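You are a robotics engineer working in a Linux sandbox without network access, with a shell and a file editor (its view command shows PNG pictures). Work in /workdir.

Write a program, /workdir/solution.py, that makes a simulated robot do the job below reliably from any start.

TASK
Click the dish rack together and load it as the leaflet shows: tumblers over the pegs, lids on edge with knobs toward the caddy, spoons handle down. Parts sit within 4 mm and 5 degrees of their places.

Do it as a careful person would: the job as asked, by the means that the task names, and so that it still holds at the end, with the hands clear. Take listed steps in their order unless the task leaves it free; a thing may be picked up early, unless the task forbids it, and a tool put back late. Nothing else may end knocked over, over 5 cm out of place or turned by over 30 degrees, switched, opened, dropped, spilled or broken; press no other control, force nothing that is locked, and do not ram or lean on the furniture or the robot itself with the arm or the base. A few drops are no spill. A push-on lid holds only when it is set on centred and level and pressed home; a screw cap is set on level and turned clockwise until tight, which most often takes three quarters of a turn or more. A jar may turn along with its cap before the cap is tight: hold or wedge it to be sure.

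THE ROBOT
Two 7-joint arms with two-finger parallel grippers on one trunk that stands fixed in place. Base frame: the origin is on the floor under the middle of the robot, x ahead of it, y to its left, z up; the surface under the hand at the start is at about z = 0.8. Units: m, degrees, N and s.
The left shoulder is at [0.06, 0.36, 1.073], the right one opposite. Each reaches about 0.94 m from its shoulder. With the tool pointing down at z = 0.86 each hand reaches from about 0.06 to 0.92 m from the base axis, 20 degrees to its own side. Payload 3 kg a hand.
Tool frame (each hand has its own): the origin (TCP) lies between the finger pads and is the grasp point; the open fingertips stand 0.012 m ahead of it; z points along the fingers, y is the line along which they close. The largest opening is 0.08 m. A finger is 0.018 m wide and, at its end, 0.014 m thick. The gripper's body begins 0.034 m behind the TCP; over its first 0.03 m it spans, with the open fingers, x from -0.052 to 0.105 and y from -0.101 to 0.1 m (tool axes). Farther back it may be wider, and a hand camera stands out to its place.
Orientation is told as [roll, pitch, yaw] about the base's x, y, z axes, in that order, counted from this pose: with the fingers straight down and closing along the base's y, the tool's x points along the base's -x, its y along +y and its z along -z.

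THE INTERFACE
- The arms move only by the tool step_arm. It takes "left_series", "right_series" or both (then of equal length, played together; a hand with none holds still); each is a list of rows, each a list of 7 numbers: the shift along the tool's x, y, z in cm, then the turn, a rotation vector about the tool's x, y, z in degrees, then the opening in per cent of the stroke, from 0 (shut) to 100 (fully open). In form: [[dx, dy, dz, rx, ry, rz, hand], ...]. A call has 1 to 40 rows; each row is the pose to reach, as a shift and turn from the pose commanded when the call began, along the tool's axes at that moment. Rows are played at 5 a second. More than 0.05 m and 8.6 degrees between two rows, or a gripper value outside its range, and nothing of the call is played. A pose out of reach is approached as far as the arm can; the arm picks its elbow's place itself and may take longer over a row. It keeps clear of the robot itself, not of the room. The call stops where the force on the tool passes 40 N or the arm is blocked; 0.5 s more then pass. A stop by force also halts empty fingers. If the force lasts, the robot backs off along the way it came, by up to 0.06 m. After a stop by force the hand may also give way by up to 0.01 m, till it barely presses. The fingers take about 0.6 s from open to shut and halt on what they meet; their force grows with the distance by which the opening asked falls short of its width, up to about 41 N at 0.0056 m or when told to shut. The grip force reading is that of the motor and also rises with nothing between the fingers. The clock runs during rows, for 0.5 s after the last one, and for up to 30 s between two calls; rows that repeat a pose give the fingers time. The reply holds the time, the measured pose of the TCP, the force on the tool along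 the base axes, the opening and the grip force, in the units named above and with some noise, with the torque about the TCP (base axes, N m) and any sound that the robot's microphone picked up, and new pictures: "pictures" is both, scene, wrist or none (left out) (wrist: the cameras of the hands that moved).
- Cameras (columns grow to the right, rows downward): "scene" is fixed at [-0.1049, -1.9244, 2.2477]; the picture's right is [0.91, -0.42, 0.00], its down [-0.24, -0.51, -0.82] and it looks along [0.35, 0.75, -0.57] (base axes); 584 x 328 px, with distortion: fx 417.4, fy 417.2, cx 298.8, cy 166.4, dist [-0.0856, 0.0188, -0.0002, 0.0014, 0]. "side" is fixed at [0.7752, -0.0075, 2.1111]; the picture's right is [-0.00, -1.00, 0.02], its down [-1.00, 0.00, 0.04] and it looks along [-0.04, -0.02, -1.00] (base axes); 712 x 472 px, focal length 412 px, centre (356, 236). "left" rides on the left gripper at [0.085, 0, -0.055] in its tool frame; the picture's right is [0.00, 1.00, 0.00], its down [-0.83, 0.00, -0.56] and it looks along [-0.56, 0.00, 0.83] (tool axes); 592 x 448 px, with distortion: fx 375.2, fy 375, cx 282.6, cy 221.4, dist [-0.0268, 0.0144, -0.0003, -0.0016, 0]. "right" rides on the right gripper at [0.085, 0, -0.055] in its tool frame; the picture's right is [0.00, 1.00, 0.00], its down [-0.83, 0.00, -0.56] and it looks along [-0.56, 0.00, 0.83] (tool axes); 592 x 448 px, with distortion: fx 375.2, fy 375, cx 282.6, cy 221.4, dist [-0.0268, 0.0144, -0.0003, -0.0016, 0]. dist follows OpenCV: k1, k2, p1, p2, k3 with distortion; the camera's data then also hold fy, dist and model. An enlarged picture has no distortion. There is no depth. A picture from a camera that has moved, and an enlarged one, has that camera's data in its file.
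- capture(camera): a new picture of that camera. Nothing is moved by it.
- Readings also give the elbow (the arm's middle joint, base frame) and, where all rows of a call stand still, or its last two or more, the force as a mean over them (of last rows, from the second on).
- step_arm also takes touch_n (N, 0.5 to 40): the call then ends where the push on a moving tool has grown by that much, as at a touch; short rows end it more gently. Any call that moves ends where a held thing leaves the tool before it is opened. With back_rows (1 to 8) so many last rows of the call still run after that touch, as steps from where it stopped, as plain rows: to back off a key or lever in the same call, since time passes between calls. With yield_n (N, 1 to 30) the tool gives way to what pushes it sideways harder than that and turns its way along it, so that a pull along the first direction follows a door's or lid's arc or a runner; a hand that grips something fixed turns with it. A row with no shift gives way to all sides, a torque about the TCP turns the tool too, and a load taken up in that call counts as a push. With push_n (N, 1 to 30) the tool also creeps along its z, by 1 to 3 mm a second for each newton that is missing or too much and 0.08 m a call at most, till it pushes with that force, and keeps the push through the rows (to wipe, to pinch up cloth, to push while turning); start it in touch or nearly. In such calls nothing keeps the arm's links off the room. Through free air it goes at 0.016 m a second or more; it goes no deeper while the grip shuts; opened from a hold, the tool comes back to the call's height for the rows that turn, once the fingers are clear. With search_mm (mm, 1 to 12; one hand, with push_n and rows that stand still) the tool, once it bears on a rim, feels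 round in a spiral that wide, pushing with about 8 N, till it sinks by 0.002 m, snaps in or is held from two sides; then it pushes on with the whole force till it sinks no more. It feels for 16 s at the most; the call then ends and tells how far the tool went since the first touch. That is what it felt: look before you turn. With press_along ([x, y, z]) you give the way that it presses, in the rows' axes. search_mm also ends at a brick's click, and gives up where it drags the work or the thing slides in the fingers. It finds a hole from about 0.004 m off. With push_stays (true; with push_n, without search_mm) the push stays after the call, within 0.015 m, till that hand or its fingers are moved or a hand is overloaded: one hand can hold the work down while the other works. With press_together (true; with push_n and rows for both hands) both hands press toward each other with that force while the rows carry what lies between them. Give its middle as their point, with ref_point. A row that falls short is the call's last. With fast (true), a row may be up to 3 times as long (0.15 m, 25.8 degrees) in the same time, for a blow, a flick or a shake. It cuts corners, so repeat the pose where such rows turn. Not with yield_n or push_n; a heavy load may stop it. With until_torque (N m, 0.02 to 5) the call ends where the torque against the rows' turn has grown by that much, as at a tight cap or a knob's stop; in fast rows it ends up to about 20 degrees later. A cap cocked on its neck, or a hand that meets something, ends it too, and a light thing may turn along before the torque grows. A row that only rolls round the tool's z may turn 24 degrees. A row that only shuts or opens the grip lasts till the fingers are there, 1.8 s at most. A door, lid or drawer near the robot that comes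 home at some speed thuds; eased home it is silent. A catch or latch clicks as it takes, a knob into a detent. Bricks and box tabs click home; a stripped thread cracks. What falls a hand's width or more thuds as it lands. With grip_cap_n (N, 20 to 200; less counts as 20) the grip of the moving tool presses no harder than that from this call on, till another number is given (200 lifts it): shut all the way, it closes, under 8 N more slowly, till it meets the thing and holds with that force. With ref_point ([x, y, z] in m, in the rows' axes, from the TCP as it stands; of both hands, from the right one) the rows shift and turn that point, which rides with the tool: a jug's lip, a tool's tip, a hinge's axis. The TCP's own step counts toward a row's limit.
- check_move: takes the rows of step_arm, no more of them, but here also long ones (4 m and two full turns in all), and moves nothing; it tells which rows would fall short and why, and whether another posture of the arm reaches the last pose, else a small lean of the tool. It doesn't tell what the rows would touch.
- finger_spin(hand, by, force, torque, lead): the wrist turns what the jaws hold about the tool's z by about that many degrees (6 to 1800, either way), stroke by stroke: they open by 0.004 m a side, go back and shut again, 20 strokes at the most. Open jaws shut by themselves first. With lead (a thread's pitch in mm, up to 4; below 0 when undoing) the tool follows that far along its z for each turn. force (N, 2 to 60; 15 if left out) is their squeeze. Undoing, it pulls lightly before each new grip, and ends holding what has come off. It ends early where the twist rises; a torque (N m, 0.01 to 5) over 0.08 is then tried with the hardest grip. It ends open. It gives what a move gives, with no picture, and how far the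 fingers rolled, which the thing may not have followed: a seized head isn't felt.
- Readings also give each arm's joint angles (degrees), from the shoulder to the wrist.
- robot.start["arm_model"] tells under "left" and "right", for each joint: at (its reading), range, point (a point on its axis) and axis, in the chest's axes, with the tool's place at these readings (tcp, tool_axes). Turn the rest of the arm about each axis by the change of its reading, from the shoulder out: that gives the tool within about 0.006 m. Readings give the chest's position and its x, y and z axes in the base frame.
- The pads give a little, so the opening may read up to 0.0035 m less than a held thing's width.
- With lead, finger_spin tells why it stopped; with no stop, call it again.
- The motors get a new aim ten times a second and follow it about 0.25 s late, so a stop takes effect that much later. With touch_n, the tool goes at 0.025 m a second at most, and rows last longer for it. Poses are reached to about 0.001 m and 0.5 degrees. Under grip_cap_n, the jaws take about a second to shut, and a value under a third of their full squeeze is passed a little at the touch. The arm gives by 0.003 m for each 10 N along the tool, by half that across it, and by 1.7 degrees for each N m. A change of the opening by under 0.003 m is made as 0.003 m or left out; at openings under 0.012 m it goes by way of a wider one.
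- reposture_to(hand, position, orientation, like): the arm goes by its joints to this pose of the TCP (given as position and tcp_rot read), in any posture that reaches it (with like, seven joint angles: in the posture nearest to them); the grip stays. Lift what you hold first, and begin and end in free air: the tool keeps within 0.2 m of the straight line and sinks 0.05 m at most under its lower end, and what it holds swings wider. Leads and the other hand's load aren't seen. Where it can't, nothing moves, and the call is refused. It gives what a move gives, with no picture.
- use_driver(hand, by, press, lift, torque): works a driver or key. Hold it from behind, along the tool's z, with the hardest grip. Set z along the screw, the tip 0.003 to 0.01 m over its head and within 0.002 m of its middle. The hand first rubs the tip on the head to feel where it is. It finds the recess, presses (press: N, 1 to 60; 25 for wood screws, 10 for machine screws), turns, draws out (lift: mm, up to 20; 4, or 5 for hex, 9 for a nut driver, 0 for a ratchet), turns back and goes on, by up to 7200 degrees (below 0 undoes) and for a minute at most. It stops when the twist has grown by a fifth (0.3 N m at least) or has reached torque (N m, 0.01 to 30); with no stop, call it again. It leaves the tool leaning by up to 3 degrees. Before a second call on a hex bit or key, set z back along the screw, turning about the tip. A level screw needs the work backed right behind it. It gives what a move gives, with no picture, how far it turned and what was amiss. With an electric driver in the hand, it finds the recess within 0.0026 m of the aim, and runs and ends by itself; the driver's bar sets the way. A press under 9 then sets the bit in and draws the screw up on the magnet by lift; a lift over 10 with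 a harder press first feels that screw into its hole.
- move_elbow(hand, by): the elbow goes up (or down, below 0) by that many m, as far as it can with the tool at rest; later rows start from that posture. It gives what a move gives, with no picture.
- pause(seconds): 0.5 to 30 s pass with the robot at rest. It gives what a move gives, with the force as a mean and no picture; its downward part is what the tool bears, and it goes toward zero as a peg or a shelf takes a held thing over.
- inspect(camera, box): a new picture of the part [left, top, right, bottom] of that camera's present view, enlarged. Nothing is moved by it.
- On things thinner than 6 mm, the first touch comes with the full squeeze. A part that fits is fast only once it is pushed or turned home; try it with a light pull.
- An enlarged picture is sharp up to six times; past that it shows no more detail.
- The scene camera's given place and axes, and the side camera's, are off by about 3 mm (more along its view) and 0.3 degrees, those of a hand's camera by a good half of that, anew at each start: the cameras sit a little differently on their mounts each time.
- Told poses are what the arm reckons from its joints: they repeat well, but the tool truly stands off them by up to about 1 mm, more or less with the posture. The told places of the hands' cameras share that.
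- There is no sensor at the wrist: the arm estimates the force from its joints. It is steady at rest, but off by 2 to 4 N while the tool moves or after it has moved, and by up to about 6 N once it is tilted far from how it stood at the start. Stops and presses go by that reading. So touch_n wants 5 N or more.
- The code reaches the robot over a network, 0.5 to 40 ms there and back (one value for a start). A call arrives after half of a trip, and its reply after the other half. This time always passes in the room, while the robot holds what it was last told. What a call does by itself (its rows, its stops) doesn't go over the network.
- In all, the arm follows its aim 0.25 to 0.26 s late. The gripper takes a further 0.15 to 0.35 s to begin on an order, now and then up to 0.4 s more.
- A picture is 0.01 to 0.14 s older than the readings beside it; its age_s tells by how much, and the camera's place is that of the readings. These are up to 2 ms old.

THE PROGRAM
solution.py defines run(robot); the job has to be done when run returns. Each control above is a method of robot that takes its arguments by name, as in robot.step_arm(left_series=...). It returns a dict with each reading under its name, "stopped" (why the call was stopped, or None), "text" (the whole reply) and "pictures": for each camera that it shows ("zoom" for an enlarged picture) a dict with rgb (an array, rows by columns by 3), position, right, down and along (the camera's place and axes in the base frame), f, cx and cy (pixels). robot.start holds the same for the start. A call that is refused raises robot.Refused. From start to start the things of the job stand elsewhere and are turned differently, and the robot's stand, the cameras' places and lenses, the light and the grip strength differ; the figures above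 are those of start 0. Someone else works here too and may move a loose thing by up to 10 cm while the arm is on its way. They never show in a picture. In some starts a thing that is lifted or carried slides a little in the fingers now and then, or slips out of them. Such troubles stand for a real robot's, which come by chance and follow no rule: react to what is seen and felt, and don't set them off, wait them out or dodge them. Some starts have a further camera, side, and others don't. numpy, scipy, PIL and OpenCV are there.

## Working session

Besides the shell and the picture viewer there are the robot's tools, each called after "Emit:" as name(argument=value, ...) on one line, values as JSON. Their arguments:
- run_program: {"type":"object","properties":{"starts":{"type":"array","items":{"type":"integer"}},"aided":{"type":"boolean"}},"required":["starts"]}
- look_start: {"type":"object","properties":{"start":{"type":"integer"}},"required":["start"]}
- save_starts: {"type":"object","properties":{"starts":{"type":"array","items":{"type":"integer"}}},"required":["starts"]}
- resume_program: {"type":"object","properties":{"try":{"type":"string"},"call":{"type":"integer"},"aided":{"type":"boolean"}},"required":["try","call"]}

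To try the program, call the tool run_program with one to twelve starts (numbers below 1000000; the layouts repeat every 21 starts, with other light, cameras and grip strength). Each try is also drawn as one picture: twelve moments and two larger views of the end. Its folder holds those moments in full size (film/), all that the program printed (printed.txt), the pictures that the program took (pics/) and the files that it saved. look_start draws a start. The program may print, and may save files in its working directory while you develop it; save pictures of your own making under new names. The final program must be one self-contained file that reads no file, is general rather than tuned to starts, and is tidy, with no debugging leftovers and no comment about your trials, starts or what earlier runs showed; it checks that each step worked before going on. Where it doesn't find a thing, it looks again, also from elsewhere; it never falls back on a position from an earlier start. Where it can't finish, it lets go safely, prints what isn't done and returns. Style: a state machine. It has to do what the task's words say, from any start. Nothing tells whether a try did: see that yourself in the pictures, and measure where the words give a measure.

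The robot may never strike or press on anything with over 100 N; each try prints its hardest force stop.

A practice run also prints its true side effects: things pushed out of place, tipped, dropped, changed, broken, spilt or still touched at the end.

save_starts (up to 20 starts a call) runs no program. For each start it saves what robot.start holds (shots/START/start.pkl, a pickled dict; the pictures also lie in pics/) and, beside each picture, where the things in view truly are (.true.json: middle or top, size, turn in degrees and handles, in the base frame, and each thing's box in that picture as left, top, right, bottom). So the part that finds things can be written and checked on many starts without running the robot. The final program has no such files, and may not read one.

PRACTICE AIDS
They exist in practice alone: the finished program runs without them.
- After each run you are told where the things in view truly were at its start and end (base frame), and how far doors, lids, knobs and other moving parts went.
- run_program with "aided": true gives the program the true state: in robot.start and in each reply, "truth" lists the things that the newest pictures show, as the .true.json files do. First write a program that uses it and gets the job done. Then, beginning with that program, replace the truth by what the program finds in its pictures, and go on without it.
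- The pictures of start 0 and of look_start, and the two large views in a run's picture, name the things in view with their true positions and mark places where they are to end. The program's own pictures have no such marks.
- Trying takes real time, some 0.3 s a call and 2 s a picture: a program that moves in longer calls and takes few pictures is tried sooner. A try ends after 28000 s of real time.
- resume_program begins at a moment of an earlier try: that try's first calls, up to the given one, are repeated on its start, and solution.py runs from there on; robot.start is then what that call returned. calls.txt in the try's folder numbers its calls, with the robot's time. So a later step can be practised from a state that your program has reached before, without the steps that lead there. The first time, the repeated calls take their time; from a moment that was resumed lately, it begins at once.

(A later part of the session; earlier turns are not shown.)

```bash
cd /workdir && cat src/00_head.py src/15_parts.py
```

```text
"""Click the dish rack together and load it in the order of its leaflet.

A state machine (class Job) runs the steps. Things are found in the pictures of the two hand
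cameras by matching outlines of known parts; grips and paths are chosen against a model of the arms
and of what stands on the table. Units: m, degrees, N. Poses are 4 x 4 matrices in the base frame.
"""
import functools
import itertools
import math
from dataclasses import dataclass, replace

import cv2
import numpy as np
from numpy.linalg import inv, norm
from scipy.linalg import eigvalsh
from scipy.ndimage import map_coordinates
from scipy.sparse.csgraph import dijkstra
from scipy.spatial import ConvexHull
from scipy.spatial.distance import cdist
from scipy.spatial.transform import Rotation

TABLE, TABLE_FRONT, TABLE_LEFT, TABLE_RIGHT = 0.8, 0.42, 0.5, -0.74
LEFT_WALL, BACK_WALL = 0.64, 1.17
FINGERTIP = 0.012


class Trouble(Exception):
    """A step can't go on as planned."""


# ---------------------------------------------------------------- geometry

def pose(x=0.0, y=0.0, z=0.0, rx=0.0, ry=0.0, rz=0.0):
    """A shift and turns about the fixed x, y and z axes, in that order."""
    T = np.eye(4)
    T[:3, :3] = Rotation.from_euler("xyz", [rx, ry, rz], degrees=True).as_matrix()
    T[:3, 3] = x, y, z
    return T


def twist(step):
    """The pose of a six-vector, or of each of a stack: a shift and a rotation vector in radians."""
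    T = np.tile(np.eye(4), (*step.shape[:-1], 1, 1))
    T[..., :3, :3] = Rotation.from_rotvec(step[..., 3:]).as_matrix()
    T[..., :3, 3] = step[..., :3]
    return T


def untwist(T):
    return np.r_[T[:3, 3], Rotation.from_matrix(T[:3, :3]).as_rotvec()]


def carry(T, points):
    """Points moved by a pose, or by each of a stack of poses."""
    shift = T[:3, 3] if T.ndim == 2 else T[..., None, :3, 3]
    return np.asarray(points, float) @ T[..., :3, :3].swapaxes(-1, -2) + shift


def shifted(T, offset):
    out = T.copy()
    out[..., :3, 3] += offset
    return out


def raised(T, height):
    return shifted(T, (0.0, 0.0, height))


def blend(A, B, share):
    return A @ twist(untwist(inv(A) @ B) * share)


def apart(A, B):
    """Distance and angle between two poses."""
    step = untwist(inv(A) @ B)
    return float(norm(step[:3])), math.degrees(norm(step[3:]))


def unit(v):
    v = np.asarray(v, float)
    return v / (norm(v, axis=-1, keepdims=True) + 1e-12)


def angle(a, b):
    return math.degrees(math.acos(np.clip(unit(a) @ unit(b), -1.0, 1.0)))


def wrap(degrees, period=360.0):
    return (degrees + period / 2) % period - period / 2


def heading(T):
    return math.degrees(math.atan2(T[1, 0], T[0, 0]))


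def roll_pitch_yaw(T):
    """A tool pose's orientation as the robot counts it."""
    R = T @ pose(ry=180)
    yaw = heading(R)
    R = pose(rz=-yaw) @ R
    return [math.degrees(math.atan2(-R[1, 2], R[1, 1])), math.degrees(math.atan2(-R[2, 0], R[0, 0])), yaw]


def lean(T):
    return angle(T[:3, 2], (0, 0, 1))


def tool(point, azimuth=0.0, tilt=0.0, flipped=False):
    """The TCP at a point, fingers down but swung by tilt toward the azimuth; the camera trails unless flipped."""
    return pose(*point, ry=-tilt, rz=azimuth) @ pose(ry=180, rz=180 if flipped else 0)


# ---------------------------------------------------------------- the parts

@dataclass(frozen=True)
class Stuff:
    """A material: its ranges of the three tones, and the mix of red, green and blue that falls across its edge."""
    ranges: tuple
    edge: tuple = None

    def likeness(self, tones):
        low, high = np.array(self.ranges, np.float32).T
        return np.clip(0.5 + np.minimum(tones - low, high - tones) / (0.35, 0.14, 0.14), 0, 1).min(-1)


PALE = Stuff(((-0.2, 9), (0.18, 0.75), (-9, 0.3)), (0, 0, 1))
BLACK = Stuff(((-9, -0.65), (0.1, 0.8), (-9, 0.3)), (-0.33, -0.33, -0.33))
STEEL = Stuff(((-0.55, 9), (0.15, 0.75), (-9, 0.3)))
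RED = Stuff(((-9, 9), (-9, 0), (0.55, 9)), (1, -1, 0))
BLUE = Stuff(((-9, 9), (0.75, 9), (-9, 0)), (-1, 0, 1))
MIRROR = Stuff(())


@dataclass
class Grip:
    """A tool pose in the thing's frame, the width it closes on, the opening to come with, and a handicap.

    An edge that lies too low to be taken squarely is taken by one of the grip's scoops: the jaws shut on it aslant,
    and as the hand goes on by the scoop's heave, the thing swings up about its far side into the square grip.
    """
    T: np.ndarray
    width: float
    opening: float
    cost: float = 0.0
    scoops: list = ()
    heave: tuple = (0.0, 0.0, 0.0)


@dataclass(eq=False)
class Rest:
    """A way to lie on the table: the pose over a point of it and the turns to look for.

    A fall may have marks and a proof of its own; if it has no turns, it is looked for in any pose.
    """
    T: np.ndarray
    yaws: tuple = ()
    marks: list = ()
    proof: float = 0.65


@dataclass(eq=False)
class Kind:
    """A type of thing.

    Marks are its visible pieces by stuff, and the screen is what of itself may hide them. It is first looked for in
    its rests and, once dropped, as it looks in its falls. Its grips bring it to its seat; spare grips only serve to
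    pass it to the other hand. Unless steady, it stands only in a holder. Turned about its z by any of twins it is the
    same. Proof is the share of its contour that the pictures must bear out. It sinks into its seat by depth; the empty
    hand waits hover away from it.
    """
    name: str
    solid: Solid
    marks: list = ()
    rests: list = ()
    grips: list = ()
    twins: tuple = (0, 180)
    proof: float = 0.5
    depth: float = 0.0
    hover: float = 0.1
    screen: Solid = None
    falls: list = (Rest(pose()),)
    spares: list = ()
    steady: bool = True

    @property
    def lift(self):
        return max(self.depth + 0.035, 0.05)

    def distinct(self, poses):
        """The poses but those in which it lies much as in an earlier one."""
        kept, corners = [], self.solid.skin[::5]
        for T in poses:
            if not kept or norm(carry(self.alike(kept), corners) - carry(T, corners), axis=2).max(1).min() > 0.02:
                kept.append(T)
        return kept

    def alike(self, places):
        """The poses, for each of these, in which it fills the same room."""
        return (np.array(places)[:, None] @ np.array([pose(rz=turn) for turn in self.twins])).reshape(-1, 4, 4)


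@dataclass(eq=False)
class Thing:
    kind: Kind
    T: np.ndarray

    @property
    def middle(self):
        return carry(self.T, self.kind.solid.middle)

    @property
    def foot(self):
        return np.r_[self.middle[:2], carry(self.T, self.kind.solid.corners)[:, 2].min()]

    @property
    def fallen(self):
        """Whether it lies otherwise than in one of its rests on the table."""
        upright = any(angle(self.T[2, :3], rest.T[2, :3]) < 8 for rest in self.kind.rests)
        return not upright or self.foot[2] > TABLE + 0.011

    @property
    def screens(self):
        return [Thing(Kind("screen", self.kind.screen), self.T)] if self.kind.screen else []

    def hides(self, eye, points):
        T = inv(self.T)
        return self.kind.solid.hides(carry(T, eye), carry(T, points))

    def doubles(self, other):
        """Whether it would stand inside the other, or fill much the same room as another of its kind."""
        solid, T = other.kind.solid, inv(other.T) @ self.T
        if other.kind is not self.kind:
            return solid.distance(carry(T, [self.kind.solid.middle]), 0.01)[0] < -0.004
        boxed = np.abs(carry(T, solid.skin) - solid.middle) < (solid.high - solid.low) / 2 + 0.004
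        return boxed.all(1).mean() > 0.2


def pinches(point, azimuth, tilts, width, opening, cost=0.0, rise=0.0):
    """Grips at a point in mm that close across the azimuth and lean along it, with the camera on either side."""
    return [Grip(raised(tool(np.array(point) / 1000, azimuth, tilt, flipped), rise * abs(math.sin(math.radians(tilt)))),
                 width / 1000, opening / 1000, cost + (tilt / 50) ** 2) for tilt in tilts for flipped in (False, True)]


def edge_grips(pieces, edges, across, thickness, bite, cost=2.0):
    """Grips over a thin edge, for pairs of a point on it and the way in; the fingers reach past it by bite (mm)."""
    grips, width = [], thickness / 1000
    for (point, inward), side in itertools.product(edges, (-1, 1)):
        T = pose(*np.divide(point, 1000))
        T[:3, 2], T[:3, 0] = unit(inward), unit(np.cross(across, inward)) * side
        T[:3, 1] = np.cross(T[:3, 2], T[:3, 0])
        square, corners = T @ pose(z=bite / 1000 - FINGERTIP), carry(inv(T), np.vstack(pieces))
        grips.append(Grip(square, width, width + 0.016, cost, []))
        for skew in (-65, -55, -42, -25, 25, 42, 55, 65):
            low, turn = np.sign(skew) * side, pose(rx=-skew * side)
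            gape = bite / 1000 * math.tan(math.radians(abs(skew))) + width / math.cos(math.radians(skew))
            catch = T @ pose(y=low * width / 2) @ turn @ pose(0, -low * gape / 2, bite / 1000 - FINGERTIP)
            pivot = T @ pose(*corners[np.argmax(low * corners @ turn[1, :3])])
            swung = pivot @ turn @ inv(pivot) @ square
            if gape < 0.071:
                grips[-1].scoops.append(Grip(catch, gape, gape + 0.009, cost + (skew / 30) ** 2, (), (swung - catch)[:3, 3]))
    return grips


def tray(x, y, floor, top, side, end):
    """A floor and four walls, of which side and end are the thicknesses."""
    walls = [(sorted((s * x, s * (x - side))), y) for s in (-1, 1)] + [(x, sorted((s * y, s * (y - end)))) for s in (-1, 1)]
    return [block(x, y, floor)] + [block(*wall, (floor[0], top), min(side, end) / 4) for wall in walls]


def rounded(x, y, radius, profile):
    """A box with rounded corners from (inset, height) pairs in mm."""
    return np.vstack([lathe([(radius - inset, z) for inset, z in profile], sx * (x - radius), sy * (y - radius), 16)
                      for sx in (-1, 1) for sy in (-1, 1)])


def lid(name, radius):
    def shape(sides):
        dome = [(radius - 2, 0), (radius, 2), (radius, 3.8), (0.85 * radius, 6), (0.7 * radius, 8),
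                (0.4 * radius, 11.6), (10, 13.5)]
        return [lathe(profile, sides=sides) for profile in (dome, [(10.7, 13.5), (8.6, 17.4)], [(8.6, 17.4), (8.6, 22)],
                                                            [(8.6, 21), (13.1, 24.7), (13.1, 36.2), (10, 38)])]

    grips = [Grip(tool((-0.004, 0, 0.029), 0, tilt), 0.026, 0.046, ((tilt - 34) / 10) ** 2) for tilt in (26, 30, 33, 35)]
    return Kind(name, Solid(shape(16)), [(shape(48), STEEL), (shape(32)[1:], BLACK)], [Rest(pose(), (0,))], grips, ROUND,
                proof=0.65, depth=0.036, screen=Solid([lathe([(radius - 4, 1), (radius - 4, 2.5)])], 1),
                falls=[Rest(pose(), (), [(shape(48), STEEL), (shape(32)[1:], Stuff((), BLACK.edge))])],
                spares=edge_grips(shape(16), [((radius, 0, 2.5), (-1, 0, 0.06))], (0.06, 0, 1), 5, 14))


ROUND = tuple(range(0, 360, 15))
HALF_TURN, FULL_TURN = tuple(range(0, 180, 3)), tuple(range(0, 360, 4))
PEGS = [(x, y) for x in (48, -48) for y in (100, 0, -100)]
PEG = [(19.2, 14), (12.3, 53.6), (8.3, 58.8)]
PANEL_EDGE = [(80, -18), (80, 0), (100, 0), (100, 12), (96, 18), (88, 31), (85, 39), (84, 46), (84, 64), (85, 71),
              (88, 79), (96, 92), (100, 98), (100, 110), (60, 110), (60, 121), (57, 124)]
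PANEL_HOLDS = [((x, 0, z), (dx, 0, dz)) for x, z, dx, dz in (
    (45, 124, 0, -1), (45, 124, -1, -2), (45, 124, 1, -2), (0, -18, 0, 1), (60, -18, 0, 1),
    (60, -18, -1, 2), (60, -18, 1, 2), (84, 55, -1, 0), (85, 60, -2, -1), (85, 50, -2, 1), (96, 108, -1, -1),
    (98, 102, -2, -1), (88, 110, -1, -3), (96, 2, -1, 1), (98, 8, -2, 1))]
CADDY_HOLDS = [((x, 0, z), (dx, 0, dz)) for x, z, dx, dz in (
    (0, 0, 0, 1), (60, 0, 0, 1), (60, 85, 0, -1), (102.5, 42, -1, 0), (96, 78, -1, -1), (96, 7, -1, 1))]
LID_SLOTS = (146, 76, 6, -64)
HOOP = [(24, 19), (27.5, 60.5), (29.5, 64.4), (33.3, 67.1), (43.5, 67.1), (47.4, 64.2), (48.9, 60.6), (54.1, 19)]
HOOPS = [rod for y in LID_SLOTS for side in (-1, 1) for foot, flare in ((8.2, 0), (-6, -7.5))
         for rod in wire([(side * x, y + foot + flare * (z - 19) / 48, z) for x, z in HOOP], 2.4)]
CUP, CUP_FOOT = [(28.8, 0), (22, 78), (20, 80)], [(22.2, 76.5), (22.1, 77.7), (19.5, 80)]
CRATE = block(102.5, 18.5, (0, 85))
BOWL = carry(pose(0, 0.002, 0.1355, rx=90), lathe([(22.5, -0.5), (22.5, 1), (12, 5)]) * (15.5 / 22.5, 1, 1))
WEDGE = np.array([(x, y, z) for x, z in ((-8, 0), (117, 310), (217, 0)) for y in (-500, 8)]) / 1000
SWINGS = (-30, -15, 0, 15, 30)

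BASE = Kind("base", Solid(tray(110, 180, (0, 14), 30, 5, 21) + [lathe(PEG, x, y, 8) for x, y in PEGS], 0.025),
            [([lathe(PEG, x, y, 16) for x, y in PEGS], PALE),
             ([rounded(110, 180, 12, [(2, 7.5), (0, 9.5), (0, 28.3), (2, 30.3)])], BLACK)],
            [Rest(pose(), HALF_TURN)], pinches((107.5, 0, 28), 90, SWINGS, 5, 24, rise=0.009), proof=0.65)
PANEL = Kind("panel", Solid(slabs(PANEL_EDGE, 5), 0.02), [(slabs(PANEL_EDGE, 4.5), PALE)],
             [Rest(pose(z=0.024), HALF_TURN)], pinches((0, 0, 114), 0, SWINGS, 10, 34)
             + edge_grips(slabs(PANEL_EDGE, 5), [((0, 0, 124), (0, 0, -1))], (0, 1, 0), 10, 16),
             depth=0.018, falls=[Rest(pose(0, 0.053, 0.005, rx=90))],
             spares=[grip for bite, cost in ((16, 2), (10, 8))
                     for grip in edge_grips(slabs(PANEL_EDGE, 5), PANEL_HOLDS, (0, 1, 0), 10, bite, cost)],
             steady=False)
HOLDER = Kind("panel holder", Solid([block(90, 55, (0, 21))]))
BASKET = Kind("basket", Solid(tray(110, 180, (0, 19), 75, 7, 6) + [block(105, (-135, -131), (19, 69))]
                              + [block(sorted((s * 22, s * 56)), (y - 16, y + 11), (19, 70))
                                 for s in (-1, 1) for y in LID_SLOTS], 0.025),
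              [(HOOPS, PALE), ([rounded(109.7, 179.7, 10, [(2, z), (0, z + 2), (0, z + 6), (2, z + 8)]) for z in (14, 67)]
                               + [rounded(108, 178, 10, [(0, 16), (0, 70)]), block(67, (162, 177), (0, 14)),
                                  block(67, (-177, -162), (0, 14))], BLACK)],
              [Rest(pose(), HALF_TURN), Rest(pose(rz=180), HALF_TURN)],
              [grip for x in (-107, 107) for y in (0, -35, 35)
               for grip in pinches((x, y, 60), 90, SWINGS, 5, 30, cost=abs(y) / 10, rise=0.008)]
              + pinches((0, 177, 60), 0, SWINGS, 5, 30, cost=2, rise=0.008), (0,),
              proof=0.72, depth=0.016, screen=Solid(tray(103, 173, (0, 1), 72, 1, 1)[1:], 1))
TUMBLER = Kind("tumbler", Solid(hollow(CUP, 2.5)), [([lathe(CUP)], MIRROR), ([lathe(CUP_FOOT)], STEEL)],
               [Rest(pose(), (0,))],
               pinches((0, 0, 67), 0, (0, 12, 24, 36), 46, 74) + pinches((0, 0, 64), 0, (50, 64), 47, 74, cost=2),
               ROUND, depth=0.045, screen=Solid([lathe([(27, 1), (20.5, 76)], sides=12)], 1),
               falls=[Rest(pose(-0.04, 0, 0.0287, ry=95), (), [([lathe(CUP)], STEEL), ([lathe(CUP_FOOT)], MIRROR)], 0.42),
                      Rest(pose(z=0.014), (0,), proof=0.55)],
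               spares=[replace(grip, cost=2) for z, tilts in ((28, (65, 90, 115)), (14, (140, 160, 180)))
                       for grip in pinches((0, 0, z), 0, tilts, 57.6 - 0.175 * z, 74)]
               + edge_grips([lathe(CUP)], [((27.5, 0, 0), (-0.087, 0, 1))], (1, 0, 0.087), 2.5, 16, cost=10))
LARGE_LID, SMALL_LID = lid("large lid", 75), lid("small lid", 60)
CADDY = Kind("caddy", Solid([block(102.5, sorted((s * 13, s * 18.5)), (0, 85)) for s in (-1, 1)]
                            + [block((max(x - 7, -102.5), min(x + 7, 102.5)), 13, (0, 85))
                               for x in range(-100, 101, 40)], 0.015),
             [([CRATE], PALE)], [Rest(pose(), HALF_TURN)],
             pinches((20, 0, 82), 90, (-12, 0, 12), 14, 22) + pinches((60, 0, 82), 90, (-12, 0, 12), 14, 22, cost=0.3)
             + pinches((0, 0, 74), 0, SWINGS, 37, 62) + pinches((-60, 0, 76), 0, (30, 45), 37, 56, cost=3),
             proof=0.8, depth=0.056, screen=Solid([block(101, 17, (2, 83))], 1),
             falls=[Rest(pose(0, 0.042, 0.0185, rx=90), (), [
                 ([CRATE], PALE), ([block((x - 15, x + 15), 15, (84, 85)) for x in range(-80, 81, 40)], MIRROR)])],
             spares=edge_grips([CRATE], [((x, 15.75, 85), (0, 0, -1)) for x in range(-80, 81, 40)], (0, 1, 0), 5.5, 13)
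             + edge_grips([CRATE], CADDY_HOLDS, (0, 1, 0), 37, 18))
SPOON = Kind("spoon", Solid([block(6.5, 5, (0, 92)), block(3, 2, (92, 113)), block(15.5, 4, (113, 158), 3)], 0.01),
             [([block(6.4, 4.7, (0, 92), 1.9)], RED), ([BOWL], STEEL)], [Rest(pose(0, 0.079, 0.005, rx=90), FULL_TURN)],
             [Grip(pose(0, y, z, rx=90 - tilt) @ pose(rz=turn), 0.012, 0.03, (0.088 - z) * 20) for turn in (-90, 90)
              for y, z, tilt in ((0.009, 0.088, 0), (0.009, 0.05, 0), (0.012, 0.05, 30), (0.012, 0.025, 30), (0.012, 0.07, -30))],
             (0,), depth=0.08, hover=0.055, falls=[Rest(pose(0, 0.079, 0.005, rx=90), proof=0.55)])
MAT = Kind("mat", Solid([block(260, 190, (0, 4))], 0.05))
STAND = Kind("leaflet on its stand", Solid([WEDGE], 0.05), [([WEDGE], STEEL)])
UNSEEN = Kind("unseen things", Solid([block((380, 1200), (-900, 640), (0, 160)),
                                      block((950, 1200), (-900, -100), (0, 320))], 0.3))


@dataclass(eq=False)
class Seat:
    """A place in the leaflet: a pose on the thing in another seat.

    Counted from it, entries are the poses that the hand may aim for and leans those that a thing may settle in.
    Play is how far off it may end.
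    """
    name: str
    kind: Kind
    carrier: "Seat" = None
    offset: np.ndarray = None
    entries: list = ()
    play: tuple = (0.0035, 4.0)
    leans: tuple = (pose(),)
    thing: Thing = None
    attempts: int = 0

    @property
    def T(self):
        return self.carrier.thing.T @ self.offset

    def miss(self, thing):
        """How far the thing's middle is from its place, and by how much it is turned."""
        turn = angle(thing.T[:3, 2], self.T[:3, 2]) if self.kind.twins is ROUND else apart(thing.T, self.T)[1]
        return norm(thing.middle - carry(self.T, self.kind.solid.middle)), turn

    def handicap(self, T):
        """A thing that may go in under any turn is best set as the leaflet draws it."""
        return apart(T, self.T)[1] / 8 if len(self.entries) > 1 else 0.0

    def takes(self, thing):
        return (np.array(self.miss(thing)) < self.play).all()


def lid_seat(number, basket):
    """A lid stands on two rails. It is set down with its foot well forward, so that it settles nearly upright."""
    kind, height = (LARGE_LID, 0.0985) if number < 3 else (SMALL_LID, 0.0813)
    foot = height - 0.031
    entry = pose(0, -foot - 0.001, 0.0013, rx=-1.5) @ pose(y=foot)
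    leans = [pose(0, -foot, ahead, rx=turn) @ pose(y=foot) for ahead, turn in ((0, 3), (-0.005, 10), (0.001, -7))]
    return Seat(f"lid {number}", kind, basket, pose(0, LID_SLOTS[number - 1] / 1000, height, rx=90), [entry],
                (0.014, 14.0), leans)


def spoon_seat(number, caddy):
    leans = [pose(rx=rx, ry=ry) for rx, ry in ((0, 0), (6, 0), (-6, 0), (0, 5), (0, -5), (7, 6), (7, -6), (-7, 6), (-7, -6))]
    entries = [pose(z=z, rz=turn) for z, turn in ((0.006, 0), (0.006, -10), (0.006, -20), (0.018, -21), (0.018, -34))]
    return Seat(f"spoon {number}", SPOON, caddy, pose(0.12 - 0.04 * number, 0, 0.005, rz=180), entries, (0.018, 45.0),
                leans)


def leaflet():
    """The seats in the order in which they are filled. The caddy's bay is at the basket's -y end."""
    home = [pose(z=-0.003)]
    base = Seat("base", BASE)
    basket = Seat("basket", BASKET, base, pose(z=0.142), home)
    caddy = Seat("caddy", CADDY, basket, pose(0, -0.155, 0.019), home)
    return [base,
            *(Seat(f"end panel {n}", PANEL, base, pose(0, y, 0.032), home) for n, y in enumerate((0.1695, -0.1695), 1)),
            *(Seat(f"tumbler {n}", TUMBLER, base, pose(x / 1000, y / 1000, 0.014), home)
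              for n, (x, y) in enumerate(PEGS, 1)),
            basket, *(lid_seat(n, basket) for n in range(1, 5)),
            caddy, *(spoon_seat(n, caddy) for n in range(1, 6))]
```

```bash
cd /workdir && cat src/40_arm.py src/30_kin.py
```

```text
# ---------------------------------------------------------------- planning and moving

class Cell:
    """The robot, its latest readings and what is known to stand on the table."""

    def __init__(self, robot):
        self.robot = robot
        self.reading = robot.start
        self.things = []
        self.arms = [Arm(self, side) for side in ("left", "right")]

    def call(self, control, **arguments):
        """Use a control of the robot and keep track of the load."""
        self.reading = getattr(self.robot, control)(**arguments)
        for arm in self.arms:
            if arm.load:
                arm.load.T = arm.T @ arm.held
                if arm.width < arm.grip.width / 2 - 0.001 or "left the tool" in (self.reading.get("stopped") or ""):
                    name, arm.load = arm.load.kind.name, None
                    raise Trouble(f"the {name} has left the hand")
        return self.reading

    def gaps(self, centres, radii, skip=(), floor=True):
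        """The smallest gap to the room and its things, for each set of balls."""
        gap = np.minimum(LEFT_WALL - centres[..., 1], BACK_WALL - centres[..., 0])
        if floor:
            gap = np.minimum(gap, centres[..., 2] - TABLE)
        within = np.max(radii) + 0.04
        low, high = centres.reshape(-1, 3).min(0, initial=9) - within, centres.reshape(-1, 3).max(0, initial=-9) + within
        for thing in self.things:
            corners = carry(thing.T, thing.kind.solid.corners)
            if thing not in skip and (corners.max(0) > low).all() and (corners.min(0) < high).all():
                gap = np.minimum(gap, thing.kind.solid.distance(carry(inv(thing.T), centres), within))
        return np.minimum((gap - radii).min(-1), 0.04)

    def touching(self, thing, within=0.004):
        skin = carry(thing.T, thing.kind.solid.skin)
        return [other for other in self.things
                if other.kind.solid.distance(carry(inv(other.T), skin), within).min() < within]

    def room(self, thing, places):
        """How far the thing would stay from all else and from the table's edge, standing at each place."""
        skin = carry(places, thing.kind.solid.skin)
        edge = np.minimum(skin[..., 0] - TABLE_FRONT, TABLE_LEFT - skin[..., 1]).min(-1)
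        return np.minimum(self.gaps(skin, 0.0, [thing], floor=False), edge)


@dataclass
class Visit:
    """How the hand comes to a thing or leaves it.

    It holds the grip or scoop that is used, the heave, the straight way of the empty hand from there to its hover,
    and the hover postures without and with load.
    """
    grip: Grip
    heave: np.ndarray
    way: np.ndarray
    q_empty: np.ndarray
    q_loaded: np.ndarray


class Arm:
    def __init__(self, cell, side):
        start = cell.robot.start
        chest = pose(*start["chest position"])
        chest[:3, :3] = np.array(start["chest axes"]).T
        self.cell, self.side = cell, side
        self.chain = Chain(start["arm_model"][side], chest)
        self.home = np.array([-24 if side == "left" else -40, -45, 0, 135, 0, 80, 0], float)
        self.opening = 0.08
        self.load = self.held = self.grip = None
        self.mount, self.table_tone = np.eye(4), np.zeros(3, np.float32)

    def read(self, name):
        return np.array(self.cell.reading[f"{self.side}_{name}"], float)

    @property
    def T(self):
        return pose(*self.read("position"), *self.read("tcp_rot")) @ pose(ry=180)

    @property
    def q(self):
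        return self.read("joint angles")

    @property
    def width(self):
        return float(self.read("grip_width"))

    @property
    def other(self):
        return next(arm for arm in self.cell.arms if arm is not self)

    def body(self, q):
        """Balls that fill the arm in these postures."""
        hand, links = hand_balls(self.chain.forward(q)[0], self.width), self.chain.link_balls(q)
        return np.concatenate([hand[0], links[0]], 1), np.r_[hand[1], links[1]]

    def gaps(self, q):
        """How far the arm and its load stay from everything, the other arm included, in each posture."""
        centres, radii = self.body(q)
        if self.load:
            skin = carry(self.chain.forward(q)[0] @ self.held, self.load.kind.solid.skin)
            centres, radii = np.concatenate([centres, skin], 1), np.r_[radii, np.zeros(skin.shape[1])]
        theirs, sizes = (part[..., 2 * len(FINGER)::2, :] if part.ndim == 3 else part[2 * len(FINGER)::2]
                         for part in self.other.body(self.other.q))
        between = cdist(centres.reshape(-1, 3), theirs[0]) - sizes
        between = (between.min(1).reshape(len(centres), -1) - radii).min(1) - 0.02
        return np.minimum(self.cell.gaps(centres, radii, skip=[self.load]), between)

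    # -- choosing grips

    def visits(self, thing, grips, places):
        """Costs and visits for every grip at every place of the thing, which may rub on what it touches there."""
        cell, solid, lift = self.cell, thing.kind.solid, thing.kind.lift
        touching = cell.touching(Thing(thing.kind, places[0]))
        costs, found = np.full((len(grips), len(places)), np.inf), np.full((len(grips), len(places)), None)
        owners, catches = zip(*((g, catch) for g, grip in enumerate(grips) for catch in (grip, *grip.scoops)))
        c, p = np.indices((len(catches), len(places))).reshape(2, -1)
        contact = places[p] @ np.array([catch.T for catch in catches])[c]
        opening = np.array([catch.opening for catch in catches])[c]
        heave = np.einsum("nij,nj->ni", places[p, :3, :3], np.array([catch.heave for catch in catches])[c])
        wrist = contact[:, :3, 3] - 0.21 * contact[:, :3, 2]
        live = np.flatnonzero((norm(wrist - self.chain.shoulder, axis=1) < 0.82) & (contact[:, 2, 2] < 0.1)
                              & (heave[:, 2] >= 0.4 * norm(heave, axis=1)))

        def hand_gap(way):
            gap = np.full(len(live), np.inf)
            for share in (0, 0.15, 0.35, 0.65, 1):
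                k = np.flatnonzero(gap > 0.001)
                centres, radii = hand_balls(shifted(contact[live[k]], share * way[k]), opening[live[k]])
                own = solid.distance(carry(inv(places[p[live[k]]]), centres), 0.06) - radii
                gap[k] = np.minimum(gap[k], np.where(own.min(1) > 0, cell.gaps(centres, radii, [thing]), -1))
            return gap

        ways = thing.kind.hover * np.stack([np.tile((0, 0, 1), (len(live), 1)), -contact[live, :3, 2]])
        gaps = np.stack([hand_gap(way) for way in ways])
        pick = (gaps[1] > gaps[0] + 0.001).astype(int), np.arange(len(live))
        clear = gaps[pick] > 0.001
        if not clear.any():
            return costs, found
        way, gap = ways[pick][clear], gaps[pick][clear]
        c, p, contact, heave = (array[live[clear]] for array in (c, p, contact, heave))
        squares = [grips[owners[n]] for n in c]
        q, cost = self.chain.postures(contact)
        links = cell.gaps(*self.chain.link_balls(q.reshape(-1, 7)), [thing]).reshape(cost.shape)
        cost = cost + np.where(links > 0.005, np.exp(-links / 0.015), np.inf)
        q, cost, ends = q[np.arange(len(q)), cost.argmin(1)], cost.min(1), []
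        for offset in (way, heave + (0, 0, lift)):
            end = q
            for share in (0.5, 1):
                end, extra = self.chain.solve(shifted(contact, share * offset), end)
                cost = cost + 0.15 * extra
            ends.append(end)
        for share in (0.2, 0.6, 1):
            hand = raised(shifted(contact, heave), share * lift)
            gap = np.minimum(gap, cell.gaps(*hand_balls(hand, [grip.width for grip in squares]), [thing]))
            skin = carry(hand @ inv([grip.T for grip in squares]), solid.skin)
            cost[cell.gaps(skin, 0.0, [thing, *touching], floor=False) < 0.001] = np.inf
        cost += np.where(gap > 0.001, 3 * np.exp(-gap / 0.005), np.inf) + [catches[n].cost / 2 for n in c]
        for k in np.argsort(-cost):
            costs[owners[c[k]], p[k]] = cost[k]
            found[owners[c[k]], p[k]] = Visit(catches[c[k]], heave[k], way[k], ends[0][k], ends[1][k])
        return costs, found

    def holds(self, thing, grip, contacts):
        """Costs and visits for the grip on a thing that is held in free air, with the tool at each of these poses."""
        ways = -thing.kind.hover * contacts[:, :3, 2]
        q, cost = self.chain.postures(contacts)
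        q, cost = q[np.arange(len(q)), cost.argmin(1)], cost.min(1)
        back, extra = self.chain.solve(shifted(contacts, ways), q, steps=10)
        gap = np.minimum(*(self.cell.gaps(*self.body(posture), [thing]) for posture in (q, back)))
        return (np.where(gap > 0.025, cost + 0.3 * extra, np.inf),
                [Visit(grip, np.zeros(3), *visit) for visit in zip(ways, back, q)])

    def fits(self, T):
        """Whether the hand has room at a nearby pose, and reaches it."""
        room = self.cell.gaps(*hand_balls(T[None], self.width), [self.load])[0]
        return room > -0.002 and np.isfinite(self.chain.solve(T[None], self.q[None], steps=10)[1][0])

    # -- moving

    def passable(self, a, b, margin):
        """Whether the joints can go straight from one posture to another; a coarse test comes first."""
        for count in (5, int(np.abs(b - a).max() / 2.5) + 4):
            q = np.linspace(a, b, count)
            tcp = self.chain.forward(q)[0][:, :3, 3]
            straight = np.linspace(tcp[0], tcp[-1], count)
            if norm(tcp - straight, axis=1).max() > 0.16 or tcp[:, 2].min() < straight[:, 2].min() - 0.04:
                return False
            gaps, away = self.gaps(q), norm(np.stack([q - a, q - b]), axis=2)
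            if (gaps < np.minimum(margin, (gaps[[0, -1], None] - 0.002 + 0.0005 * away).min(0))).any():
                return False
        return True

    def waypoints(self, goal, seed):
        """Free postures for a way to the goal: shifted and turned by shares at several heights, and some at random."""
        shares = [(k / 4, k / 4) for k in range(5)] + [(0.5, 0), (1, 0), (1, 0.33), (1, 0.67), (0, 1)]
        shift, turn, height = np.array([(*pair, z) for z in np.arange(0, 0.27, 0.044) for pair in shares]).T[..., None]
        q = self.q + turn * (goal - self.q)
        T = self.chain.forward(q)[0]
        up = np.einsum("nij,nj->ni", T[:, :3, :3], unit((1 - turn) * T[0, 2, :3] + turn * T[4, 2, :3]))
        T[:, :3, :3] = Rotation.from_rotvec(np.cross(up, (0, 0, 1))).as_matrix() @ T[:, :3, :3]
        pivots = carry(T, [carry(self.held, self.load.kind.solid.middle) if self.load else np.zeros(3)])[:, 0]
        T = shifted(T, (1 - shift) * pivots[0] + shift * pivots[4] + height * (0, 0, 1) - pivots)
        q = self.chain.solve(T, q, steps=12)[0]
        rng = np.random.default_rng(seed)
        scattered = rng.normal(rng.dirichlet(np.ones(3), 40) @ np.array([q[40], q[44], self.home]), 12)
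        q = np.clip([*np.delete(q, (0, 4), 0), *scattered], self.chain.low + 4, self.chain.high - 4)
        return q[self.gaps(q) > 0.012]

    def route(self, goal, barred):
        """Postures to pass on the way to the goal, by a lazy search; a load is kept low and over the table."""
        if not barred and not self.load and self.passable(self.q, goal, 0.025):
            return [goal]
        nodes = np.array([self.q, goal, *self.waypoints(goal, len(barred))])
        tcp = self.chain.forward(nodes)[0][:, :3, 3]
        risk = ((tcp[:, 2] - TABLE + 3 * np.maximum(0.5 - tcp[:, 0], 0)) / 0.12) ** 2 * bool(self.load)
        for margin in (0.012 if self.load else 0.025, 0.006):
            length = (cdist(nodes, nodes) + 20) * (1 + risk + risk[:, None])
            for a, b in barred:
                length[np.ix_(norm(nodes - a, axis=1) < 3, norm(nodes - b, axis=1) < 3)] = 0
            checked = set()
            for _ in range(600):
                before = dijkstra(length, indices=0, return_predecessors=True)[1]
                path = [1]
                while path[0] > 0:
                    path.insert(0, before[path[0]])
                if path[0] < 0:
                    break
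                legs = [leg for leg in zip(path, path[1:]) if leg not in checked]
                blocked = next((leg for leg in legs if not self.passable(*nodes[list(leg)], margin)), None)
                if blocked is None:
                    return list(nodes[path[1:]])
                checked.update(legs[:legs.index(blocked)])
                length[blocked] = 0
        raise Trouble(f"the {self.side} arm finds no free way")

    def travel(self, goal):
        """Go to a posture through free air; if the robot refuses one way after another, the tool is led by rows."""
        if self.gaps(goal)[0] < 0:
            raise Trouble(f"there is no room for the {self.side} arm")
        barred = []
        while np.abs(self.q - goal).max() > 0.5:
            by_rows = len(barred) > 3
            for q in self.route(goal, [] if by_rows else barred):
                T = self.chain.forward(q)[0][0]
                try:
                    stopped = self.cell.call("reposture_to", hand=self.side, position=T[:3, 3].tolist(),
                                             orientation=roll_pitch_yaw(T), like=q.tolist())["stopped"]
                except self.cell.robot.Refused:
                    if not by_rows:
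                        barred.append((self.q, q))
                        break
                    stopped = self.trace(q)
                if stopped:
                    raise Trouble(f"the {self.side} arm was stopped: {stopped}")
            else:
                return

    def trace(self, goal):
        """Lead the tool along the way that it takes if the joints go straight to a posture; tells what stopped it."""
        stages = np.linspace(self.q, goal, int(np.abs(goal - self.q).sum() / 110) + 2)
        for a, b in zip(stages, stages[1:]):
            poses = self.chain.forward(np.linspace(a, b, 41))[0]
            stopped = self.play([untwist(inv(poses[0]) @ T) for T in poses[1:]])["stopped"]
            if stopped or apart(self.T, poses[-1])[0] > 0.02:
                return stopped or "it fell short"
        return None

    def play(self, steps, **options):
        """Move through six-vectors, all counted in the tool's axes from the commanded pose."""
        rows = np.array([[*(100 * step[:3]), *np.degrees(step[3:]), 1250 * self.opening] for step in steps])
        return self.cell.call("step_arm", **{f"{self.side}_series": rows.tolist()}, pictures="none", **options)

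    def step(self, step, pace=0.04, hold=0, **options):
        count = min(math.ceil(max(norm(step[:3]) / pace, norm(step[3:]) / (3 * pace), 1e-3)), 40 - hold)
        return self.play(np.outer(np.minimum(np.arange(1, count + hold + 1) / count, 1), step), **options)

    def line(self, target, **options):
        return self.step(untwist(inv(self.T) @ target), **options)

    def nudge(self, offset, **options):
        return self.step(np.r_[np.asarray(offset) @ self.T[:3, :3], 0, 0, 0], **options)

    def back_out(self, distance):
        """If the hand is close to something, draw it up or, where that is freer and it is empty, back."""
        if self.gaps(self.q)[0] < 0.015:
            ways = distance * np.array([(0, 0, 1)] + ([] if self.load else [-self.T[:3, 2]]))
            room = [self.cell.gaps(*hand_balls(shifted(np.array([self.T] * 4), np.outer((0.1, 0.3, 0.6, 1), way)),
                                               self.width)).min() for way in ways]
            self.nudge(ways[np.argmax(room)], pace=0.02)

    def set_jaws(self, opening, **options):
        self.opening = opening
        return self.step(np.zeros(6), **options)

    # -- looking

    def look(self):
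        picture = self.cell.robot.capture(camera=self.side)["pictures"][self.side]
        own, theirs = hand_balls(self.T, self.width), self.other.body(self.other.q)
        fingers = 2 * len(FINGER)
        return View(picture, self, (np.vstack([own[0][:fingers], theirs[0][0]]), np.r_[own[1][:fingers], theirs[1]]))

    def sight(self, eyes, points):
        """For each eye, the share of the points that are hidden neither by this arm nor by a thing."""
        centres, radii = self.body(self.q)
        shares = []
        for eye in eyes:
            rays, balls = points - eye, centres[0] - eye
            nearest = np.clip(rays @ balls.T / (rays * rays).sum(1, keepdims=True), 0, 1)[..., None] * rays[:, None]
            seen = (norm(nearest - balls, axis=2) > radii).all(1)
            for thing in self.cell.things:
                seen[seen] = ~thing.hides(eye, points[seen])
            shares.append(seen.mean())
        return np.array(shares)

    def viewpoint(self, target, stances):
        """The best posture to look at a point from; stances are (distance, azimuth, elevation, roll, handicap)."""
        cameras = np.array([pose(*target, ry=90 + elevation, rz=azimuth) @ pose(z=-distance, rz=90 + roll)
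                            for distance, azimuth, elevation, roll, _ in stances])
        q, cost = self.chain.postures(cameras @ inv(CAMERA))
        cost = (cost + np.array(stances)[:, 4:] + np.abs(q - self.q).max(-1) / 400).ravel()
        for k in np.argsort(cost)[:np.isfinite(cost).sum()]:
            if self.gaps(q.reshape(-1, 7)[k])[0] > 0.02:
                return q.reshape(-1, 7)[k]
        return None


# ---------------------------------------------------------------- arm model

def balls(radius, xs, ys, zs):
    return np.array([(x, y, z, radius) for x in xs for y in ys for z in zs], float) / 1000


FINGER = np.vstack([balls(5, (-4, 4), (5, 9), (7, -1, -9)), balls(10, (0,), (12,), (-18,)),
                    balls(12, (0,), (14,), (-28,))])
PALM = np.vstack([balls(21, (0,), range(-80, 81, 20), (-55, -84)), balls(8, (-12, 12), range(-92, 93, 23), (-42,)),
                  balls(13, (-40,), (-6, 6), (-55, -68)), balls(21, (93,), (0,), (-64,)),
                  balls(15, (70,), (0,), (-78,)), balls(15, (46,), (0,), (-88,)),
                  balls(46, (0,), (0,), (-130, -165, -210, -250)), balls(28, (0,), (62,), (-130,)),
                  balls(28, (-15,), (-65,), (-125,))])
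CAMERA = pose(0.085, 0, -0.055, ry=-34.2) @ pose(rz=90)
HAND = np.vstack([FINGER, FINGER * (1, -1, 1, 1), PALM])
SPREAD = np.outer(np.repeat([0.5, -0.5, 0], [len(FINGER), len(FINGER), len(PALM)]), (0, 1, 0))


def hand_balls(T, opening):
    """Centres and radii of balls that fill the gripper, its camera and the wrist."""
    return carry(T, HAND[:, :3] + SPREAD * np.asarray(opening)[..., None, None]), HAND[:, 3]


class Chain:
    """Kinematics of one arm, for many postures at once."""

    def __init__(self, model, chest):
        self.at = np.array(model["at"], float)
        self.low, self.high = np.array(model["range"], float).T
        self.points = carry(chest, model["point"])
        self.axes = unit(np.array(model["axis"]) @ chest[:3, :3].T)
        self.tcp = np.eye(4)
        self.tcp[:3, :3] = Rotation.from_matrix(np.array(model["tool_axes"]).T).as_matrix()
        self.tcp[:3, 3] = model["tcp"]
        self.tcp = chest @ self.tcp
        self.cross = np.array([np.cross(np.eye(3), axis) for axis in self.axes])
        self.shoulder = self.points[0]

    def forward(self, q):
        """Tool poses, and the point and axis of every joint."""
        turn = np.radians(np.atleast_2d(q) - self.at)
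        R, p = np.tile(np.eye(3), (len(turn), 1, 1)), np.zeros((len(turn), 3))
        points, axes = np.empty((len(turn), 7, 3)), np.empty((len(turn), 7, 3))
        for j, K in enumerate(self.cross):
            points[:, j], axes[:, j] = R @ self.points[j] + p, R @ self.axes[j]
            a = turn[:, j, None, None]
            R = R @ (np.eye(3) + np.sin(a) * K + (1 - np.cos(a)) * (K @ K))
            p = points[:, j] - R @ self.points[j]
        T = np.tile(np.eye(4), (len(turn), 1, 1))
        T[:, :3, :3], T[:, :3, 3] = R @ self.tcp[:3, :3], R @ self.tcp[:3, 3] + p
        return T, points, axes

    def link_balls(self, q):
        _, p, a = self.forward(q)
        forearm = a[:, 4] * ((p[:, 3] - p[:, 4]) * a[:, 4]).sum(1, keepdims=True)
        centres = [p[:, 1] + share * (p[:, 2] - p[:, 1]) for share in (0.3, 0.65, 1.0)]
        for side in (-0.055, 0.055):
            centres += [p[:, 3] + side * a[:, 3]] + [p[:, 4] + side * a[:, 5] + share * forearm for share in (0, 0.18)]
        centres += [p[:, 4] + share * forearm for share in (0, 0.36, 0.54, 0.72, 0.9)]
        return np.stack(centres, 1), np.full(len(centres), 0.072)

    def linearise(self, targets, q):
        T, points, axes = self.forward(q)
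        turn = Rotation.from_matrix(targets[:, :3, :3] @ T[:, :3, :3].swapaxes(1, 2)).as_rotvec()
        error = np.c_[targets[:, :3, 3] - T[:, :3, 3], 0.25 * turn]
        return error, np.concatenate([np.cross(axes, T[:, None, :3, 3] - points), 0.25 * axes], 2)

    def awkward(self, q):
        """The cost of nearing joint limits or a dropped elbow, and its slope."""
        over, under = np.exp((q - self.high) / 14), np.exp((self.low - q) / 14)
        weight = np.array([0, 0, 0.6, 0, 0.15, 0, 0]) / 90 ** 2
        return (3 * (over + under) + weight * q * q).sum(1), 3 * (over - under) / 14 + 2 * weight * q

    def solve(self, targets, q, steps=5, relax=0):
        """Postures for the tool poses, going on from q, and their costs (infinite where they fail)."""
        for step in range(steps + relax):
            error, J = self.linearise(targets, q)
            error *= 0.1 / np.maximum(norm(error, axis=1, keepdims=True), 0.1)
            drift = np.clip(-15 * self.awkward(q)[1], -0.15, 0.15) * (step < relax)
            error -= (drift[:, None] @ J)[:, 0]
            damping = (3e-3 if step < relax / 2 else 2e-5) * np.eye(6)
            move = (J @ np.linalg.solve(J.swapaxes(1, 2) @ J + damping, error[..., None]))[..., 0] + drift
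            q = np.clip(q + np.degrees(np.clip(move, -0.5, 0.5)), self.low + 4, self.high - 4)
        error, J = self.linearise(targets, q)
        agility = np.sqrt(np.abs(np.linalg.eigvalsh(J.swapaxes(1, 2) @ J)[:, 0]))
        cost = self.awkward(q)[0] + (0.03 / (agility + 1e-6)) ** 2
        return q, np.where((norm(error, axis=1) < 5e-4) & (agility > 0.02), cost, np.inf)

    def postures(self, targets):
        """Several solutions for each tool pose, as arrays over poses and seeds."""
        seeds = np.array([(0, 20, elbow, 100, -elbow, 70, roll) for elbow in (-35, 35) for roll in (-150, -45, 60)],
                         float)
        q = np.tile(seeds, (len(targets), 1, 1))
        wrist = targets[:, :3, 3] - 0.2 * targets[:, :3, 2] - self.shoulder
        q[..., 0] = self.axes[0, 2] * np.degrees(np.arctan2(wrist[:, 1:2], wrist[:, :1])) - 0.8 * seeds[:, 2]
        q, cost = self.solve(np.repeat(targets, len(seeds), 0), q.reshape(-1, 7), relax=24)
        return q.reshape(len(targets), -1, 7), cost.reshape(len(targets), -1)
```

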